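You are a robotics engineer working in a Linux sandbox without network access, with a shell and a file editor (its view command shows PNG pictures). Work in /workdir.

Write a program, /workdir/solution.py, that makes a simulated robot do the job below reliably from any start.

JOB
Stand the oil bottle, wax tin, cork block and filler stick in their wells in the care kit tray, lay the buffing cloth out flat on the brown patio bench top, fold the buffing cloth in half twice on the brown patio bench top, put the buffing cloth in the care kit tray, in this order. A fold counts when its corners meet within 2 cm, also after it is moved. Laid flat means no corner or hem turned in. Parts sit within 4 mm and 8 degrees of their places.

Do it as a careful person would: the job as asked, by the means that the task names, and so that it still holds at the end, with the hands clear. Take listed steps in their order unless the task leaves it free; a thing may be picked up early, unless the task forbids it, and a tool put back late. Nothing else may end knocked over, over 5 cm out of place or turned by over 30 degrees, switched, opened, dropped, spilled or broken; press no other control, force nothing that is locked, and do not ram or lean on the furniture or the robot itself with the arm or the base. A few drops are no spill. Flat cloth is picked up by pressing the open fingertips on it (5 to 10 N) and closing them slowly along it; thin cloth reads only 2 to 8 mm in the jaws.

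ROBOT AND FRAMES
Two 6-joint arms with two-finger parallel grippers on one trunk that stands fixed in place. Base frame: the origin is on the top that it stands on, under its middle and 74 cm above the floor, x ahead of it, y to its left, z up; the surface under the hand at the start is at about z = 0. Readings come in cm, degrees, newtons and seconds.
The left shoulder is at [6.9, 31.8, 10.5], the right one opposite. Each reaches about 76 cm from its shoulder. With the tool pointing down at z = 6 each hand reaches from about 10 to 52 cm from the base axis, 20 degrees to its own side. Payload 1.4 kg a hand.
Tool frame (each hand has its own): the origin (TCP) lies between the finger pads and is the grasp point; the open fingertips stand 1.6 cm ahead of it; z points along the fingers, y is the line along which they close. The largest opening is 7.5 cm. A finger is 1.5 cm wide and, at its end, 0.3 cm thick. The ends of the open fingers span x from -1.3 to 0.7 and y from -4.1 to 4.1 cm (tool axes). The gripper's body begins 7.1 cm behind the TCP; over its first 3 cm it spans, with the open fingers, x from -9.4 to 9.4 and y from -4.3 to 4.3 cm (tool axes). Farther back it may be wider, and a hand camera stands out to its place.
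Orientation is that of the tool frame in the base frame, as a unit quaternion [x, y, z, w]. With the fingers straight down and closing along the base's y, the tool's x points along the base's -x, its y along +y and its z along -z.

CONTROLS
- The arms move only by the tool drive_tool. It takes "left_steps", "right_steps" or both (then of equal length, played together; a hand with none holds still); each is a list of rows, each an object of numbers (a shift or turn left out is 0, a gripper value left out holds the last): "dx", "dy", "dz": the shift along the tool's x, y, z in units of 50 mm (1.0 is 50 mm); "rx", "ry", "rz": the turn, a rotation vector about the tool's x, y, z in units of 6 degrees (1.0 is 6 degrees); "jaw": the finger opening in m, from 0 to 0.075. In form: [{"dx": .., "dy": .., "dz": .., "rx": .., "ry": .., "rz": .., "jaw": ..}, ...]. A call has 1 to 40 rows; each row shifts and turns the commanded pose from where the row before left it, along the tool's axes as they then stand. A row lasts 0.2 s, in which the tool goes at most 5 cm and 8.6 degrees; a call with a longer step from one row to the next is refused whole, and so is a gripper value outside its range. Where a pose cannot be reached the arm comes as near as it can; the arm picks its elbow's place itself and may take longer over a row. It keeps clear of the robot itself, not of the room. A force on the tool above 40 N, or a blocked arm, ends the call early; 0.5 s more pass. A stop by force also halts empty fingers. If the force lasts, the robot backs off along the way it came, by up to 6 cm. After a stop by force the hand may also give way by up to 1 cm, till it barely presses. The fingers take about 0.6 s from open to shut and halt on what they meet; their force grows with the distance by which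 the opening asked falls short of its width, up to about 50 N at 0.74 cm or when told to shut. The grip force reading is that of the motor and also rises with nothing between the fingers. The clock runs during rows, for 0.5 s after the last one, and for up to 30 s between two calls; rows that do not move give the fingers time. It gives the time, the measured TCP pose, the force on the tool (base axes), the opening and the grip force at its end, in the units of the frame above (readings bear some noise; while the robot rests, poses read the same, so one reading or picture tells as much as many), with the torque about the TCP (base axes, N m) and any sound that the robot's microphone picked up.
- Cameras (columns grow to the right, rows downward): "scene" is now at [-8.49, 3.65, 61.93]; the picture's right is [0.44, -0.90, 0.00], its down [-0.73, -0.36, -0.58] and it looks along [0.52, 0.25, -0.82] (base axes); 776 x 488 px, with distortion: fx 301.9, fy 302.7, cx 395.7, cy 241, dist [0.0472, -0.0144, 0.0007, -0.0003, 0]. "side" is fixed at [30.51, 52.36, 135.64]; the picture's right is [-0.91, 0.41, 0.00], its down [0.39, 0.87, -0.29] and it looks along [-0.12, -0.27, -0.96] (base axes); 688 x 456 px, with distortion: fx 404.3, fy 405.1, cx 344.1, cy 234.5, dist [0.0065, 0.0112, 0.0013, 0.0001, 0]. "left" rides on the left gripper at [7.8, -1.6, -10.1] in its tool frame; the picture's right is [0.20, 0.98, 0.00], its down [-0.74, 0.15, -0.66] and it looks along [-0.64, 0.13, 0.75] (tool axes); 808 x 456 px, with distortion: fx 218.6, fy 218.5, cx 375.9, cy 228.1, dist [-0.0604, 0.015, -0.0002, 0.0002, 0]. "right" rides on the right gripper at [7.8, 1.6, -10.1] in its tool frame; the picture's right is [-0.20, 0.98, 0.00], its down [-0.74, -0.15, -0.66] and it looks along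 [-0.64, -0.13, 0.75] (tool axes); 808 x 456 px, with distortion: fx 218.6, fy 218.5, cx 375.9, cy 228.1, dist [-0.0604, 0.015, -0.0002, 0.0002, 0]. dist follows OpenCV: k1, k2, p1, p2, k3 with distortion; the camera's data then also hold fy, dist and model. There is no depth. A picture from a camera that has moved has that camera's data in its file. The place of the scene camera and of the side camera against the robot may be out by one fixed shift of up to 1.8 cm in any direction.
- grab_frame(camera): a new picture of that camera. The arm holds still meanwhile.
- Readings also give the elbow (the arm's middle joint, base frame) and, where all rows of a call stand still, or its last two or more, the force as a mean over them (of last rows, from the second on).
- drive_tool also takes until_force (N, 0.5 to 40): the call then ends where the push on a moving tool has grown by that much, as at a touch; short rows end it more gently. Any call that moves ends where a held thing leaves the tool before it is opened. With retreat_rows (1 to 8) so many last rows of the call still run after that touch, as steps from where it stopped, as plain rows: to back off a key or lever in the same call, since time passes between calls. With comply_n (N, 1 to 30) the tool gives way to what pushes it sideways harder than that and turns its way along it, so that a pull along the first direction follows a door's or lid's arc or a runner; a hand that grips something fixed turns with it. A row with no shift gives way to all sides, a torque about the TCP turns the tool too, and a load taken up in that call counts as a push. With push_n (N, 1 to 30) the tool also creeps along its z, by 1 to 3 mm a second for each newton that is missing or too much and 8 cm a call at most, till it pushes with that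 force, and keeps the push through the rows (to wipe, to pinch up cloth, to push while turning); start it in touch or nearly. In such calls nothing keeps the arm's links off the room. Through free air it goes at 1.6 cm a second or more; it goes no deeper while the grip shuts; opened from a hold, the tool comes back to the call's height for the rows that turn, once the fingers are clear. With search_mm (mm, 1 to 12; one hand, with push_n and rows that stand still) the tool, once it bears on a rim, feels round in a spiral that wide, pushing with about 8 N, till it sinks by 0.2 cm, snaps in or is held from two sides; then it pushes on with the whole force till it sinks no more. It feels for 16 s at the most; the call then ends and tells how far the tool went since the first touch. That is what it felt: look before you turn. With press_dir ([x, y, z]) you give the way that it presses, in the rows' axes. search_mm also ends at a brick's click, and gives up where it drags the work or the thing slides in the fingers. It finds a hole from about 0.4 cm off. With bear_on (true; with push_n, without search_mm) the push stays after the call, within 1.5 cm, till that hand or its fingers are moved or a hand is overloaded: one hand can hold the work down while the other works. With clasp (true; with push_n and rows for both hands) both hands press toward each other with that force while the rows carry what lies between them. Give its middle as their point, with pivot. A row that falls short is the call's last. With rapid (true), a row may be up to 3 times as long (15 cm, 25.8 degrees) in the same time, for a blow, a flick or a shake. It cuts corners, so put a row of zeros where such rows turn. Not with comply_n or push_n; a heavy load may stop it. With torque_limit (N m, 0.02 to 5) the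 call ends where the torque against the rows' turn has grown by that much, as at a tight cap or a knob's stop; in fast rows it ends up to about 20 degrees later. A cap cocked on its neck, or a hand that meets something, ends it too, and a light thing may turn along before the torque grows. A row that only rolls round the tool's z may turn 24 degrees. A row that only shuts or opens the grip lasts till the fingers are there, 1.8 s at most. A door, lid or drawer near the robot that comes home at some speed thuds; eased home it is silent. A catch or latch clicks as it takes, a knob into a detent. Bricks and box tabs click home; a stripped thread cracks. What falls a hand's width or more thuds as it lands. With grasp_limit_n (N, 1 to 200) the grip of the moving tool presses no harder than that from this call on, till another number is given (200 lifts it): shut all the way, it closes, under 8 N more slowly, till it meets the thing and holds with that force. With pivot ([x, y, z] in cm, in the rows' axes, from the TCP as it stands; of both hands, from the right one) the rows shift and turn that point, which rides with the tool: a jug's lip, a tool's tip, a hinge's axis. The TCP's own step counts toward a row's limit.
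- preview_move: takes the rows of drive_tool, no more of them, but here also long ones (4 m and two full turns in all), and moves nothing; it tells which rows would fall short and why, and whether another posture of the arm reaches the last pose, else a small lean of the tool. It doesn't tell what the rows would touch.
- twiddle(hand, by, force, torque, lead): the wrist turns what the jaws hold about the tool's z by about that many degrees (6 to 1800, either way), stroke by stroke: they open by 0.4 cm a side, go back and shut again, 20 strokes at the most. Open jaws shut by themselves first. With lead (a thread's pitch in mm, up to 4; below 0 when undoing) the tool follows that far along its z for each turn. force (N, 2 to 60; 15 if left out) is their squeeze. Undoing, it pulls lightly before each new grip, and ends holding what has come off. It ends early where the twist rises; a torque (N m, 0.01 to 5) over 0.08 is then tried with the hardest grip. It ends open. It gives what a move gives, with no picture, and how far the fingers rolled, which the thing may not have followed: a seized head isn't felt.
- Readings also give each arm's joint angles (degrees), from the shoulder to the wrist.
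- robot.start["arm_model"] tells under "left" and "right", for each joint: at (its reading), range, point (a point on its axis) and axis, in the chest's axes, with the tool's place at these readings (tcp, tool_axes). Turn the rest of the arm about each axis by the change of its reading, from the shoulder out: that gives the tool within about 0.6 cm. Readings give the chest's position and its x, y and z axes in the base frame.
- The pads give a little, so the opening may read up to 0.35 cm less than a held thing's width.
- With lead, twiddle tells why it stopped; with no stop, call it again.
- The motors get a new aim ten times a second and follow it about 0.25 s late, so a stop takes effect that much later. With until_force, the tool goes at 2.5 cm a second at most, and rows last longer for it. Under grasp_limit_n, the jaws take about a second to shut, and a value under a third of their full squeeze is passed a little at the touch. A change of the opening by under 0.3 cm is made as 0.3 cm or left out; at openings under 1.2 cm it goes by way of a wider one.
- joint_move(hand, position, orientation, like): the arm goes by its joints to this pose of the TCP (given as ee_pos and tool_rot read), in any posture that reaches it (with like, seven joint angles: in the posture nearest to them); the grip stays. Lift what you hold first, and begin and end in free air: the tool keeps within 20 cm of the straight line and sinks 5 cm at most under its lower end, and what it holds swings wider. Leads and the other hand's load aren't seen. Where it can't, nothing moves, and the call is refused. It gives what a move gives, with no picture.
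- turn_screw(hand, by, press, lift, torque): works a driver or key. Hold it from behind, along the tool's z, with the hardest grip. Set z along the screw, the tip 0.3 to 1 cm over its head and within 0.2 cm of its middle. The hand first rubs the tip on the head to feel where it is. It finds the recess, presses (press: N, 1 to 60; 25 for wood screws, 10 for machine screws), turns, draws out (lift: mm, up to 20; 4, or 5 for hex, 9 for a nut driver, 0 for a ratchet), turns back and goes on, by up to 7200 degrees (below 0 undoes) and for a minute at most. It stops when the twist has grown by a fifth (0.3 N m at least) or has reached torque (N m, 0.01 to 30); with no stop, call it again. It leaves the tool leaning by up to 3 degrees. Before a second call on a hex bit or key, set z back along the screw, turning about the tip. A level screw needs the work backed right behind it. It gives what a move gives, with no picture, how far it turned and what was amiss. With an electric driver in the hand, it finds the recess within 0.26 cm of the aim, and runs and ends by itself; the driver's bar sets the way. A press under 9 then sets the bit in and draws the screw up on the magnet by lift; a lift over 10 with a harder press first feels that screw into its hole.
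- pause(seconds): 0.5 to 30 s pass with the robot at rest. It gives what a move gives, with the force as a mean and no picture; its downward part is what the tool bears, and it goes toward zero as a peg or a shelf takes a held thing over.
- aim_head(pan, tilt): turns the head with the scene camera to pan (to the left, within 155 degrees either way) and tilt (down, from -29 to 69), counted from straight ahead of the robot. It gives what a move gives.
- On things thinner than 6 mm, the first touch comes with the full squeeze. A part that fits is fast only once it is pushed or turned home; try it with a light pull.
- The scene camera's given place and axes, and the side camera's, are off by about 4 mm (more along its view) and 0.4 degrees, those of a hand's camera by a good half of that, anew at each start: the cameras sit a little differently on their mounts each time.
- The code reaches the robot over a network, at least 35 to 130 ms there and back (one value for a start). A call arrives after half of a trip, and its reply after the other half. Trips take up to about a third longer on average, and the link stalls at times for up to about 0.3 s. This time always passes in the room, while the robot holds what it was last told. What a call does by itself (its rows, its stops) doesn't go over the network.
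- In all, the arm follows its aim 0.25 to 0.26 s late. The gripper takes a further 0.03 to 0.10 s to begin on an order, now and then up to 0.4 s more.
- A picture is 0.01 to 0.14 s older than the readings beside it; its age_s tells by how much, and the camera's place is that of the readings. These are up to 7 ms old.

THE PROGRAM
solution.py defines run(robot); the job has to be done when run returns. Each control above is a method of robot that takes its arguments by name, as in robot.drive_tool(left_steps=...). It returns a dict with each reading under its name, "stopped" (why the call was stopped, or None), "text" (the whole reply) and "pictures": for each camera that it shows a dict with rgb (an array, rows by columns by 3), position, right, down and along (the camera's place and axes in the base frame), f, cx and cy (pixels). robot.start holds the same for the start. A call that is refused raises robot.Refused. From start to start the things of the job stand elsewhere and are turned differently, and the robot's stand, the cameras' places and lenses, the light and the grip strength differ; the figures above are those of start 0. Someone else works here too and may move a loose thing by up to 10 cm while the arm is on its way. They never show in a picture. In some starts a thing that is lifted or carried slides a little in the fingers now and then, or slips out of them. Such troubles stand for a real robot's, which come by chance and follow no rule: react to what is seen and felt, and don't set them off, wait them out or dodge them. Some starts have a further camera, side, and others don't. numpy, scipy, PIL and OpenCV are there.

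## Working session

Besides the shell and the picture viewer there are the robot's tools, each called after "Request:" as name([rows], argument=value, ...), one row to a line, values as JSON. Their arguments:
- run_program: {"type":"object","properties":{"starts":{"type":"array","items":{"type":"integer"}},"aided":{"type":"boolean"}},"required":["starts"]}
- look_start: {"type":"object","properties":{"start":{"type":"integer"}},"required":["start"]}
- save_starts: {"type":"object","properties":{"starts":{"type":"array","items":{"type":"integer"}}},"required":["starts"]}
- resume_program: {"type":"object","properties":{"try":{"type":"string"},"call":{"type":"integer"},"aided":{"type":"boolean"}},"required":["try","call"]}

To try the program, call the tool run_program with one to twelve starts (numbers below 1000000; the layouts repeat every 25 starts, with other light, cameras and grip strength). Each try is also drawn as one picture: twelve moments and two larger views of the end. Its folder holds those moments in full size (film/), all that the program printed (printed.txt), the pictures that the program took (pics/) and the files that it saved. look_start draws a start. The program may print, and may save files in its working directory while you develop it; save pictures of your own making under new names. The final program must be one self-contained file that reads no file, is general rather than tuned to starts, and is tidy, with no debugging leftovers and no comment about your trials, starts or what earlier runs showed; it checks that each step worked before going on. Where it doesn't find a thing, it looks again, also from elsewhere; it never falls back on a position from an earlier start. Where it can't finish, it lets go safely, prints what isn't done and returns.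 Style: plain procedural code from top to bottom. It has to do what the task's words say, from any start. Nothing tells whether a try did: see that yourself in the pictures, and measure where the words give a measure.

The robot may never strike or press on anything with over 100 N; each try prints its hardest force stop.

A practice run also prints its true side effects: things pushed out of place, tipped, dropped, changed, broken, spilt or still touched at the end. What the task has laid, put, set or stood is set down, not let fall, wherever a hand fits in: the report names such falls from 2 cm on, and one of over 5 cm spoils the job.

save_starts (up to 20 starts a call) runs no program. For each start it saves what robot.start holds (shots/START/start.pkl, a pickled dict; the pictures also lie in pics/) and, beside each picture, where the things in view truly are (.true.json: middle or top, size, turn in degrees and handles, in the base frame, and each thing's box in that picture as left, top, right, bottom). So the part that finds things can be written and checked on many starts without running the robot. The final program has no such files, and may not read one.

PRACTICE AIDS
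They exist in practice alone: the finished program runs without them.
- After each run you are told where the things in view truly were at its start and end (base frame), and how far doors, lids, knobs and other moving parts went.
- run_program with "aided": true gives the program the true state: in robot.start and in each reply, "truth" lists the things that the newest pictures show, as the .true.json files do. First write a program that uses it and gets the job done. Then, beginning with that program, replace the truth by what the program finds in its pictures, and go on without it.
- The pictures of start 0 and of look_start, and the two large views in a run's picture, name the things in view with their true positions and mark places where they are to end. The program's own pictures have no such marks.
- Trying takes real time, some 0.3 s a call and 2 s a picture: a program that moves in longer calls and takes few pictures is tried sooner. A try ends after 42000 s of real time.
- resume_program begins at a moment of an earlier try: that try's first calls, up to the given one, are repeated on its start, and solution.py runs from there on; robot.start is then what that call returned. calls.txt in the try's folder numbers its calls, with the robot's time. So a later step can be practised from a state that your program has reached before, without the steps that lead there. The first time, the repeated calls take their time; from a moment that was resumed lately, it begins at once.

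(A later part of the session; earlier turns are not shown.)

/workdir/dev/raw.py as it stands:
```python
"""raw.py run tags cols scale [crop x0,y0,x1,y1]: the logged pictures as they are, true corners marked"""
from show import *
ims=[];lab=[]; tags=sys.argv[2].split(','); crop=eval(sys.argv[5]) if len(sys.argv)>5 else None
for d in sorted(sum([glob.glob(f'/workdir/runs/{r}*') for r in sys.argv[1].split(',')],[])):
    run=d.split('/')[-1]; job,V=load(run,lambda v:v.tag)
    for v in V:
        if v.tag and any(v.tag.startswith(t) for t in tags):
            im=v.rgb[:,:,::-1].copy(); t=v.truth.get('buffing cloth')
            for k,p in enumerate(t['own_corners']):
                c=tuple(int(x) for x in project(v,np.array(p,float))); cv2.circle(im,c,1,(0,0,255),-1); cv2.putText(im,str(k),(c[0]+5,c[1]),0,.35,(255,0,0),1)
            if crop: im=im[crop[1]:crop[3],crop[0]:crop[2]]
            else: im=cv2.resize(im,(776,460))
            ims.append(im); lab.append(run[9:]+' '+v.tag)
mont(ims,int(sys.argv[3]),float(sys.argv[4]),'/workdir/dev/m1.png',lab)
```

View /workdir/dev/m1.png

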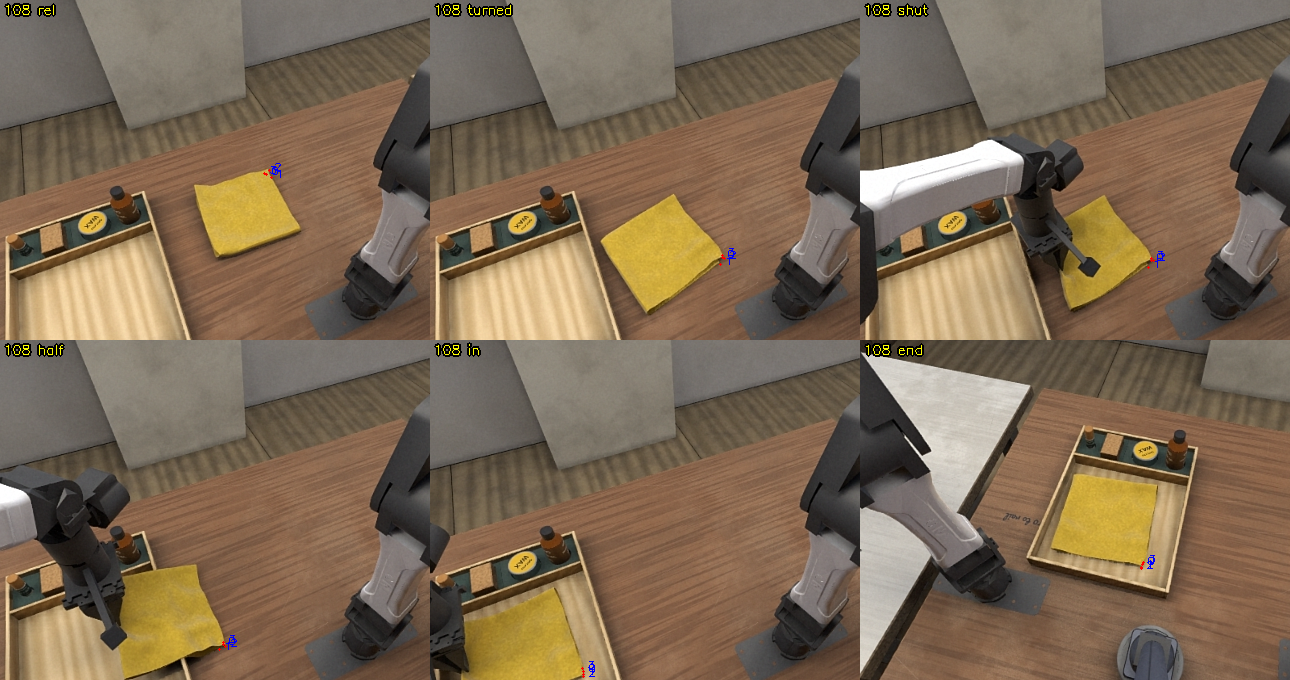

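```bash
cd /workdir
cat runs/042_start100/solution.py; cat dev/build.py; cat dev/src/64_stand.py
```

```text
import sys; sys.path.insert(0,'/workdir/dev')
from dbg import *
@guarded
def run(robot,box):
    job=begin(robot); box.append(job); job.trace=log
    job.hook=lambda name:cloth(job,'h '+name)
    rise_clear(job); calibrate(job)
    for k,part in enumerate(PARTS):
        stand_in_well(job,part); log('DONE',part.name,job.reading['time'],robot.calls)
    keep(job,'parts'); trail=np.zeros(2)
    for k in range(9):
        try:
            shape,t=state(job,f's{k}')
            if t>.9 and shape.quad.gaps.max()<1.3: break
            if k==8: return
            trail=flatten_step(job,shape,trail)
        except Trouble as e:
            log('TROUBLE',e); put_cloth_down(job); trail=np.zeros(2)
    keep(job,'flat'); fold_once(job,shape); shape,t=state(job,'f1')
    keep(job,'half'); fold_again(job,shape); shape,t=state(job,'f2')
    keep(job,'quarter'); stow(job,shape); park(job); look_towards(job,(30,10)); tag(job,'f3'); C=truth_log(job,'f3'); log('  spread',spread(C))
import glob,sys
src='\n\n'.join(open(f).read().rstrip('\n')+'\n' for f in sorted(glob.glob('/workdir/dev/src/*.py')))
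open('/workdir/dev/core.py','w').write(src)
if 'final' in sys.argv: open('/workdir/solution.py','w').write(src)
# --------------------------------------------------------------------------- standing the parts in their wells


def lift(job, hand, height):
    carry(job, {hand: [tip_of(tool(job, hand)) + height * UP]}, step=1.5)


def refit(job, view, part, place, shift, tilt, turn):
    """A part's pose and its agreement with a picture, searched about a place on the ground."""
    middle = place_points(place, UP * part.height / 2)
    return fit_part(job, view, part, place, (middle, np.eye(3)), (shift, shift, min(shift, 0.4), tilt, tilt, turn))


def pick(job, part, plan):
    """Look at the part from just above it, grip it and lift it; gives its pose in the tool's frame."""
    hand, opening = plan.hand, min(7.5, plan.span + min(GRIP_SLACK, 2 * part.size[-1]))
    hover = backed_off(grip_pose(part, plan.place, plan.spin, plan.pitch), plan.way_out)
    travel(job, {hand: backed_off(hover, 1)}, {hand: opening})
    come_to(job, {hand: hover})
    view = look(job, hand)
    place, agreement = max((refit(job, view, part, plan.place, shift, 0.5, 3) for shift in (0.4, 0.8)), key=lambda fit: fit[1])
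    job.trace("hover", round(agreement, 2), place[0] - plan.place[0])
    if agreement < 0.45:
        raise Trouble(f"the {part.name} isn't where it was")
    pose = grip_pose(part, place, plan.spin, plan.pitch)
    come_to(job, {hand: backed_off(pose, 2.0)})
    come_to(job, {hand: pose})
    set_jaws(job, {hand: [plan.span + 0.6, plan.span + 0.6, 0]}, grasp_limit_n=GRIP_FORCE)
    if abs(width(job, hand) - plan.span) > 0.7:
        raise Trouble(f"the fingers missed the {part.name}")
    grip = compose(invert(tool(job, hand)), (place[0], place[1] @ rot_z(wrap(plan.spin, 90) * (len(part.size) == 2))))
    grip[0][1] = 0
    del job.places[part.name]
    job.load[hand] = place_points(grip, part_hull(part))
    lift(job, hand, 4.5)
    return see_held(job, hand, part, grip)


def see_held(job, hand, part, grip):
    """The pose of a held part in the tool's frame: near to what it was, unless it has clearly slid or swung."""
    view, frame = look(job, hand), tool(job, hand)
    pads = backed_off(frame, -0.5)[0], rot_z(heading(frame[1][:, 1]) - 90)
    fits = [(*fit_part(job, view, part, compose(frame, grip), pads, spread), doubt) for spread, doubt in (
        ((0.15, 0.1, 0.12, 0.6, 0.8, 1), 0), ((0.15, 0.1, 0.9, 0.6, 1.5, 1), 0.06), ((0.2, 0.1, 0.2, 0.6, 12, 1), 0.15))]
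    pose, agreement, _ = max(fits, key=lambda fit: fit[1] - fit[2])
    job.trace("held", np.array([fit[1] for fit in fits]), place_points(invert(frame), pose[0]) - grip[0], rotvec(frame[1].T @ pose[1] @ grip[1].T))
    if agreement < 0.3 or width(job, hand) < part.size[-1]:
        raise Trouble(f"the {part.name} doesn't show between the fingers")
    grip = compose(invert(frame), pose)
    job.load[hand] = place_points(grip, part_hull(part))
    return grip


def see_seat(job, hand, part, grip):
    """Where a held part's seat is by the hand's camera, in that arm's own reckoning."""
    view = look(job, hand)
    hide_part(view, part, compose(tool(job, hand), grip))
    for other in PARTS:
        if other.name in job.places:
            hide_part(view, other, job.places[other.name])
    believed = view.pose
    if not fit_to_tray(view, job.tray, (0.5, 0.7)):
        raise Trouble("the tray isn't where it was")
    return compose(believed, compose(invert(view.pose), seat_pose(job, part)))


def release(job, plan):
    """Open the fingers a little and back off from the part that they held."""
    hand, pose = plan.hand, tool(job, plan.hand)
    set_jaws(job, {hand: [plan.span + RELEASE_SLACK] * 3})
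    job.load[hand] = np.zeros((0, 3))
    glide(job, {hand: [backed_off(pose, plan.way_out)]}, 1.0)


def tool_over(part, goal, grip, axes):
    """The tool's pose that puts a part, held with this grip, at a goal, with the tool as near to these axes as can be."""
    turn = heading(goal[1].T @ axes[:, 1]) - heading(grip[1][1])
    turn = turn if len(part.size) == 1 else 180 * round(turn / 180)
    return compose((goal[0], goal[1] @ rot_z(turn)), invert(grip))


def set_down(job, part, plan, grip):
    """Put a held part down on the bench."""
    hand = plan.hand
    travel(job, {hand: above(tool_over(part, plan.goal, grip, plan.goal_axes), 5)})
    pose = tool_over(part, plan.goal, see_held(job, hand, part, grip), plan.goal_axes)
    come_to(job, {hand: above(pose, 1.5)})
    glide(job, {hand: [above(pose, -0.6)]}, 0.8)
    release(job, plan)
    job.places[part.name] = plan.goal


def lower(job, hand, pose):
    """Take a part down to its seat, circling a little if it bears on the rim; tells whether it got there."""
    def height():
        job.trace("down", tool(job, hand)[0] - pose[0])
        return (tool(job, hand)[0] - pose[0])[2]

    glide(job, {hand: [above(pose, 0.4)]}, 0.6)
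    for radius in (0.2, 0.4):
        if height() > 1.1:
            ring = [at_height(radius * direction(angle), 0.3) for angle in range(0, 360, 45)] + [0.3 * UP]
            follow(job, {hand: [must_reach(job, hand, (pose[0] + offset, pose[1])) for offset in ring]})
    if height() < 1.35:
        glide(job, {hand: [above(pose, -0.4)]}, 0.6)
    return height() < 0.9


def insert(job, part, plan, grip):
    """Bring a held part over its well, line the two up by the hand's camera and lower it in."""
    hand, lip = plan.hand, RACK_TOP - TRAY_FLOOR
    for short, high in ((12, 6), (16, 8), (8, 8), (14, 8)):
        # The grip is checked short of the well, whose rim could be taken for the part's foot.
        position, axes = above(tool_over(part, plan.goal, grip, plan.goal_axes), high)
        travel(job, {hand: within_reach(job, hand, (position - at_height(short * direction(bearing(hand, position)), 0), axes))})
        grip = see_held(job, hand, part, grip)
        travel(job, {hand: above(tool_over(part, plan.goal, grip, plan.goal_axes), 5)})
        for height in (lip + 1.6, lip + 0.7, lip + 0.5, None):
            seat = see_seat(job, hand, part, grip)
            pose = tool_over(part, seat, grip, plan.goal_axes)
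            off = place_points(invert(seat), compose(tool(job, hand), grip)[0])
            job.trace("off", off, rotvec(seat[1].T @ tool(job, hand)[1] @ grip[1]))
            if height is None or (norm(off[:2]) < 0.16 and off[2] < lip + 1.0):
                break
            come_to(job, {hand: above(pose, height)})
        if lower(job, hand, pose):
            release(job, plan)
            job.places[part.name] = seat_pose(job, part)
            return
        lift(job, hand, 6)
    raise Trouble(f"the {part.name} doesn't go into its well")


def follow_tray(job, view):
    """Keep track of the tray, should it have been moved."""
    for part in PARTS:
        if part.name in job.places:
            hide_part(view, part, job.places[part.name])
    seen_from = view.pose
    match = fit_to_tray(view, job.tray, (0.5, 0.5), (6, 4, 3, 2))
    view.pose = seen_from
    tray = tray_in_view(match, job.tray) if match else spot_tray(view)
    view.hidden[:] = False
    if not tray:
        raise Trouble("the tray isn't in sight")
    job.trace("tray", tray[0] - job.tray[0])
    for part in PARTS:
        if part.name in job.places and is_seated(job, part):
            job.places[part.name] = compose(tray, compose(invert(job.tray), job.places[part.name]))
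    job.tray = tray


def find_part(job, view, part):
    """A part's pose in a picture: where it was last known, else in its well, else anywhere; or None."""
    for guess in filter(None, (job.places.get(part.name), seat_pose(job, part))):
        place, agreement = refit(job, view, part, guess, 0.15, 0.5, 2)
        score = likeness(job, view, bench_colours(job, view), part, place[0][None], place[1], 1)[0]
        job.trace("known", part.name, round(agreement, 2), round(score, 2))
        if agreement > 0.5 and score > 0.25:
            return place
    return spot_part(job, view, part) or (spot_part(job, view, part, lying=True) if len(part.size) == 1 else None)


def survey(job, needed):
    """Look where the tray and the parts are now; if the needed one doesn't show, look from elsewhere."""
    park(job)
    view = look_towards(job, (42, 10))
    follow_tray(job, view)
    places = {part.name: find_part(job, view, part) for part in PARTS}
    for target in ((35, -25), (35, 35)):
        places[needed.name] = places[needed.name] or find_part(job, look_towards(job, target), needed)
    job.places = {name: place for name, place in places.items() if place}
    if needed.name not in job.places:
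        raise Trouble(f"the {needed.name} isn't in sight")


def let_go_safely(job, plan):
    """After a mishap, put down what the hand still holds on a free spot, and get the hand clear."""
    hand = plan.hand
    if len(job.load[hand]) and width(job, hand) > 1:
        lift(job, hand, 7)
        spot = free_spots(job)[0]
        axes = rot_z(bearing(hand, spot) - bearing(hand, tool(job, hand)[0])) @ tool(job, hand)[1]
        load = job.load[hand] @ axes.T
        pose = spot - at_height(load.mean(0), load[:, 2].min()), axes
        travel(job, {hand: within_reach(job, hand, above(pose, 5))})
        carry(job, {hand: [tip_of(above(pose, -0.6))]}, {hand: axes}, 0.8)
    job.load[hand] = np.zeros((0, 3))
    set_jaws(job, {hand: [max(width(job, hand), min(7.5, plan.span + RELEASE_SLACK))] * 3})
    carry(job, {hand: [tip_of(backed_off(tool(job, hand), plan.way_out))]}, step=1.5)


def stand_in_well(job, part):
    """Move a part till it is seen to stand in its well."""
    plan, problem, job.failed_plans = None, "it keeps coming out", []
    for _ in range(12):
        try:
            if plan:
                job.failed_plans.append(plan)
                let_go_safely(job, plan)
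            plan = None
            survey(job, part)
            if is_seated(job, part):
                return
            plan = plan_part(job, part)
            direct = norm(plan.goal[0] - seat_pose(job, part)[0]) < 1
            job.trace("plan", part.name, direct, plan.hand, round(plan.cost, 1), plan.pitch, plan.spin, plan.span, plan.place[0], plan.place[1][:, 2])
            (insert if direct else set_down)(job, part, plan, pick(job, part, plan))
            plan = None
        except Trouble as trouble:
            job.trace("TROUBLE", trouble)
            problem = trouble
    raise Trouble(f"the {part.name} isn't in its well: {problem}")
```

```bash
cd /workdir; for s in 101 102 103 104 105 107 108 109 111; do echo -n "$s: "; grep "^CLOTH s" runs/042_start$s/log.txt | sed 's/.*\]\] \([0-9.]*\) t.*/\1/' | tr '\n' ' '; echo; done; cat dev/x_f1.py 2>/dev/null | head -40; ls dev/*.py | tr '\n' ' '
```

```text
101: 0.21 0.32 0.29 0.2 0.19 0.27 0.31 0.9 0.89 
102: 0.18 0.26 0.59 0.73 0.88 0.75 0.76 0.56 
103: 0.24 0.21 0.24 
104: 0.23 0.29 0.35 0.32 0.41 0.67 0.76 0.76 
105: 0.2 0.25 0.51 0.63 0.77 0.29 0.38 0.39 0.75 
107: 0.25 
108: 0.21 0.27 0.28 0.39 0.66 0.94 
109: 0.22 0.35 0.37 0.82 0.14 0.33 0.37 0.83 0.55 
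111: 0.21 0.29 0.36 
dev/build.py dev/core.py dev/data.py dev/dbg.py dev/e50.py dev/e51.py dev/e52.py dev/e53.py dev/e54.py dev/ed.py dev/fake.py dev/kin0.py dev/lib0.py dev/list.py dev/mont.py dev/raw.py dev/show.py dev/showp.py dev/t1.py dev/t10.py dev/t11.py dev/t12.py dev/t13.py dev/t14.py dev/t15.py dev/t16.py dev/t17.py dev/t18.py dev/t19.py dev/t2.py dev/t20.py dev/t21.py dev/t22.py dev/t23.py dev/t24.py dev/t25.py dev/t26.py dev/t27.py dev/t28.py dev/t29.py dev/t3.py dev/t30.py dev/t31.py dev/t32.py dev/t33.py dev/t34.py dev/t35.py dev/t36.py dev/t37.py dev/t4.py dev/t40.py dev/t41.py dev/t5.py dev/t50.py dev/t51.py dev/t52.py dev/t6.py dev/t60.py dev/t61.py dev/t62.py dev/t63.py dev/t64.py dev/t65.py dev/t66.py dev/t67.py dev/t68.py dev/t7.py dev/t8.py dev/t9.py dev/tray0.py dev/truth.py dev/vis0.py dev/x_dr.py dev/x_f2.py dev/x_fold2.py dev/x_fold2_onehand.py dev/x_p2.py dev/x_pin.py dev/x_st.py dev/x_turn.py 
```

```bash
cd /workdir; for r in $(seq 90 113); do f=$(ls runs/$(printf %03d $r)*/log.txt); echo "$r $(grep VARIANT $f | sed 's/tests=.*//' | cut -c9-70) | $(grep 'pinch left' $f | sed 's/.*off//' | tr '\n' ' ') | $(grep -e 'pinch right' -e 'fast w' -e '^shut' $f | head -1| sed 's/.* w //')"; done; cat runs/052_start108/solution.py | head -30; cat runs/052_start108/log.txt | cut -c1-200
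```

```text
90 f=10,pre=3.5 |  [-0.1 -0.2  0.2] w 0.55  | 0.41
91 f=10,pre=3.5 |  [0.1 0.1 0.2] w 0.52  | 0.43
92 f=7,pre=5,du=0.4 |  [ 0.  -0.1  0.2] w 0.32  | 0.46
93 f=14,pre=3.5,mode='fast',du=-0.4 |  [0.2 0.  0.2] w 0.26  | [0.38]
94 f=8,pre=3.5,mode='edge',side=1 |  [ 0.1 -0.1  0.2] w 0.38  | 
95 pre=3.5 |  [-0.1 -0.1  0.2] w 0.41  | [0.41]
96 H=17,way=-24,end=(26,-11),path=((.93,15),(.65,13),(.42,9.5),(. |  [-0.   0.   0.2] w 0.41  | [0.7]
97 H=18,way=-24,end=(26,-11),path=((.95,15.5),(.75,13),(.55,9),(. |  [0.1 0.1 0.2] w 0.41  | [0.41]
98 lean=-50,H=17.5,way=-22,end=(30,-12),path=((.95,15.5),(.75,13) |  [0.2 0.2 0.2] w 0.35  | [0.75]
99 lean=-50,H=17.5,way=-22,end=(30,-12),path=((.95,15.5),(.75,13) |  [ 0.  -0.   0.1] w 0.38  | 0.58
100 y=-13, |  [0.2 0.1 0.2] w 0.38  | 0.58
101 probe=1 |  [0.1 0.1 0.2] w 0.41  | 0.58
102 probe=1,oi=3.2,force=(8,12),pre=3.5 |  [0.1 0.1 0.2] w 0.41  | 
103  |  [ 0.1 -0.   0.1] w 0.23  | 
104 pl=7, |  [0.3 0.  0.2] w 0.2  | 0.23
105 pl=12, |  [0.2 0.1 0.1] w 0.2  | 0.26
106 op=3.2,pre=3.5, |  [ 0.  -0.2  0.2] w 0.0  | 
107 op=7.5,force=(10,12),ci=1.1 |  [ 0.2 -0.1  0.2] w 0.29  [-0.   0.   0.2] w 0.41  | [0.41, 0.38] 
108 sh=-1,pl=-2,force=(10,12),ci=1.1 |  [ 0.  -0.2  0.2] w 0.35  | [0.35, 0.43] 
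109 pl=-5,force=(10,12),ci=1.1 |  [ 0.1 -0.1  0.2] w 0.41  | [0.38, 0.43] 
110 gap=.85,force=(10,12),ci=1.1 |  [0.1 0.1 0.1] w 0.38  | [0.32, 0.96] 
111 pl=-8,force=(10,12),ci=1.1 |  [ 0.  -0.   0.2] w 0.26  [-0.4 -0.1  0.2] w 0.29  [-0.1  0.2  0.2] w 0.46  | [0.43, 0.2] 
112 pl=-5,force=(10,9),ci=1.1,oi=1.7 |  [-0.  -0.   0.1] w 0.43  | [0.38, 0.41] 
113 pl=-4,force=(10,14),ci=1.3,op=5 |  [0.2 0.  0.2] w 0.23  [0.  0.  0.2] w 0.26  [-0.2 -0.   0.2] w 0.43  | [0.26, 0.41] 
import sys; sys.path.insert(0,'/workdir/dev')
from dbg import *
def grab(job,shape,spots,forces,opening=4.4):
    travel(job,{h:above(p,4) for h,p in spots.items()},dict.fromkeys(spots,opening)); note(job,job.robot.pause(seconds=.5))
    spots={h:(p[0]-aiming_error(job,h,shape),p[1]) for h,p in spots.items()}
    come_to(job,{h:above(p,1.6) for h,p in spots.items()}); pinch(job,spots,forces)
def fold1(job,shape,V):
    fl,nl,nr,fr=four_sides(shape).corners
    ends=(fl+nl)/2+(V.dl,0),(fr+nr)/2; across=unit(ends[0]-ends[1])
    grab(job,shape,{h:reach_spot(job,h,e-s*1.6*across,heading(across)-90-s*90) for h,e,s in zip(HANDS,ends,(1,-1))},7)
    d=hands_apart(job)+.8
    carry(job,{h:[at_height(tip_of(tool(job,h)),7)] for h in HANDS},step=2); C=pairs(job,'tent'); look(job,'left','t'); look(job,'right','t')
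    log('  tent',[round(norm(C[i]-tip_of(tool(job,h))),1) for h,i in (('left',3),('left',2),('right',0),('right',1))])
    e=np.array([28+V.rot/3.5,left_lane(job)])
    drape(job,{'left':e,'right':e-d*direction(90-V.rot)},-22*direction(-V.rot),{h:rot_z(-V.rot)@rot_y(-20)@attitude(y) for h,y in zip(HANDS,(-90,90))})
def fold2(job,shape,V):
    fl,nl,nr,fr=shape.quad.corners; C,O=(nl+nr)/2,(fl+fr)/2; out=unit(O-C); yaw=heading(out)
    if V.hands==1:
        p=C+V.share*(O-C); grab(job,shape,{'right':reach_spot(job,'right',p,yaw)},V.force)
        ends={'right':p+V.way*direction(yaw+90)*.5}; axes={'right':attitude(yaw,10)}
    else:
        P={'left':C+1.8*out,'right':O-1.8*out}
        grab(job,shape,{h:tip_pose(at_height(P[h],0),attitude(yaw,t)) for h,t in zip(HANDS,(32,-6))},V.force)
        ends={h:P[h]+V.way*direction(yaw+90)*.45+s*.4*out for h,s in zip(HANDS,(-1,1))}; axes={h:attitude(yaw,t) for h,t in zip(HANDS,(45,0))}
    drape(job,ends,V.way*direction(yaw+90),axes)
def put(job,shape,V,way):
    q=shape.quad.corners; mids=(q+np.roll(q,-1,0))/2; m=mids[np.argmax(mids@way)]; out=unit(m-shape.middle)
    yaw=wrap(heading(out)-90-bearing('right',m),180)+bearing('right',m)
    grab(job,shape,{'right':reach_spot(job,'right',m-.5*out,yaw)},10,6)
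    turn=wrap(-90-heading(out),360) if out[1]<0 else wrap(90-heading(out)); d=direction(heading(out)+turn)
VARIANT dl=.8,rot=0,hands=1,share=.6,force=16,way=-20
CLOTH s5  [[16.2, -38.6, 0.1], [50.4, -39.3, 0.1], [51.1, -4.5, 0.2], [17.7, -4.0, 1.0]] 0.94 t 506.1 calls 2
  quad [[51.0, -4.599999904632568], [17.399999618530273, -3.5], [16.700000762939453, -38.599998474121094], [51.0, -38.599998474121094]] sides [33.6 35.1 34.3 34. ] gaps [0.  1.3 0.6 1.3]
aim left [ 0.    0.28 -0.11] [-0.02  0.09  0.1 ] 60 0.4
aim right [ 1.06 -0.08  0.34] [ 0.14  0.03 -0.12] 62 0.5
  press 7 (array([-0.1,  0.1, -0.2]), [2.5, -4.7, 11.1]) (array([-0.4,  0.1, -0.2]), [1.4, 1.0, 8.5])
  pinch left [35.  -5.9] yaw -92 tilt 4 off [-0.1  0.1 -0.2] w 0.23
  pinch right [ 32.8 -36.9] yaw 88 tilt 0 off [-0.4  0.1 -0.2] w 0.2
PAIRS tent [25.2 -1.5  0. ] [26.6 -0.9 -0.4] z [0.1 0.1 0.6 1. ] tips [34.9 -6.   6.6] [ 32.6 -36.8   7. ] w [0.23, 0.2] 
  tent [14.5, 14.7, 14.5, 14.8]
PAIRS hang [0.5 0.3 0.3] [4.1 1.4 0.1] z [3.2 3.5 4.5 4.4] tips [50.2 -7.3 19.5] [ 49.9 -38.8  19. ] w [0.23, 0.2] 
PAIRS laid [1.2 0.2 0. ] [1.  0.  0.9] z [0.2 0.2 1.  0.1] tips [27.8 -7.4  5.1] [ 27.7 -38.6   5.5] w [0.23, 0.2] 
CLOTH f1  [[40.4, -40.6, 0.1], [41.3, -40.3, 0.2], [41.8, -5.6, 1.0], [40.9, -5.6, 0.1]] 0.5 t 544.9 calls 23
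  quad [[42.5, -5.400000095367432], [25.0, -5.400000095367432], [25.0, -40.70000076293945], [42.099998474121094, -40.099998474121094]] sides [17.5 35.3 17.1 34.7] gaps [0.2 0.3 1.7 1. ]
  pairs [ 1.   1.3 34.7 34.7 35.  35. ]
PAIRS f1 [0.9 0.3 0.1] [0.9 0.  0.9] z [0.1 0.2 1.  0.1] tips [23.5 55.2 22.6] [ 16.6 -58.9  22. ] w [4.03, 4.0] 
aim right [ 0.96  0.3  -0.27] [ 0.37 -0.1  -0.82] 54 0.4
  press 16 (array([-0. , -0.2, -0.2]), [1.0, -0.6, 16.4])
  pinch right [ 34.4 -23.2] yaw 1 tilt 0 off [-0.1 -0.1 -0.2] w 0.43
PAIRS hang [15.8 20.   3.8] [15.9 21.3  4.3] [14.1 25.1 -0.1] z [0.2 4.  4.5 0.1] tips [23.4 55.1 22.5] [ 35.3 -13.1  18.8] w [4.03, 0.2] 
PAIRS laid [19.  11.2  0.1] [19.2 11.6  0.4] [12.5 25.4  0. ] z [0.1 0.2 0.5 0.1] tips [23.4 55.  22.4] [ 35.3 -33.    5.5] w [4.03, 0.2] 
CLOTH f2  [[26.2, -32.3, 0.1], [45.3, -20.9, 0.1], [45.6, -20.4, 0.3], [38.6, -6.9, 0.1]] 0.31 t 578.3 calls 42
  quad [[46.70000076293945, -16.700000762939453], [34.70000076293945, -4.699999809265137], [22.600000381469727, -28.0], [41.599998474121094, -37.5]] sides [16.9 26.3 21.2 21.4] gaps [3.8 3.4 2.6 0.5]
  pairs [ 0.6 15.2 15.5 22.2 22.8 28.3]
PAIRS f2 [19.1 11.4  0. ] [19.4 11.9  0.2] [12.4 25.4  0. ] z [0.1 0.1 0.3 0.1] tips [23.4 55.  22.5] [ 16.4 -58.9  22.8] w [4.03, 4.0] 
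aim right [0.82 0.61 0.28] [ 0.37 -0.17 -0.9 ] 35 0.6
  press 10 (array([ 0. , -0.1, -0.1]), [-0.2, 0.4, 11.5])
  pinch right [ 31.5 -32.9] yaw -23 tilt 0 off [ 0.1  0.3 -0.1] w 0.52
PAIRS hang [6.9 9.4 1.5] [15.1 17.7  4.6] [11.   5.3  0. ] z [0.7 2.2 5.3 0.7] tips [23.3 54.9 22.4] [23.9 21.9 18.6] w [4.03, 0.26] 
PAIRS laid [6.1 9.2 0.5] [17.1  8.   0. ] [11.   5.3 -0.1] z [0.8 1.3 0.8 0.7] tips [23.3 54.9 22.4] [23.8  5.   5.1] w [4.03, 0.26] 
PAIRS f3 [6.1 9.3 0.4] [16.9  7.8  0.2] [11.   5.3 -0.1] z [0.8 1.2 1.  0.7] tips [23.3 54.8 22.4] [ 16.4 -58.8  22.7] w [4.03, 4.06] 
```

```bash
cd /workdir/dev; python3 raw.py 096,104,112 r 3 0.8; 
```

```text
(no output)
```

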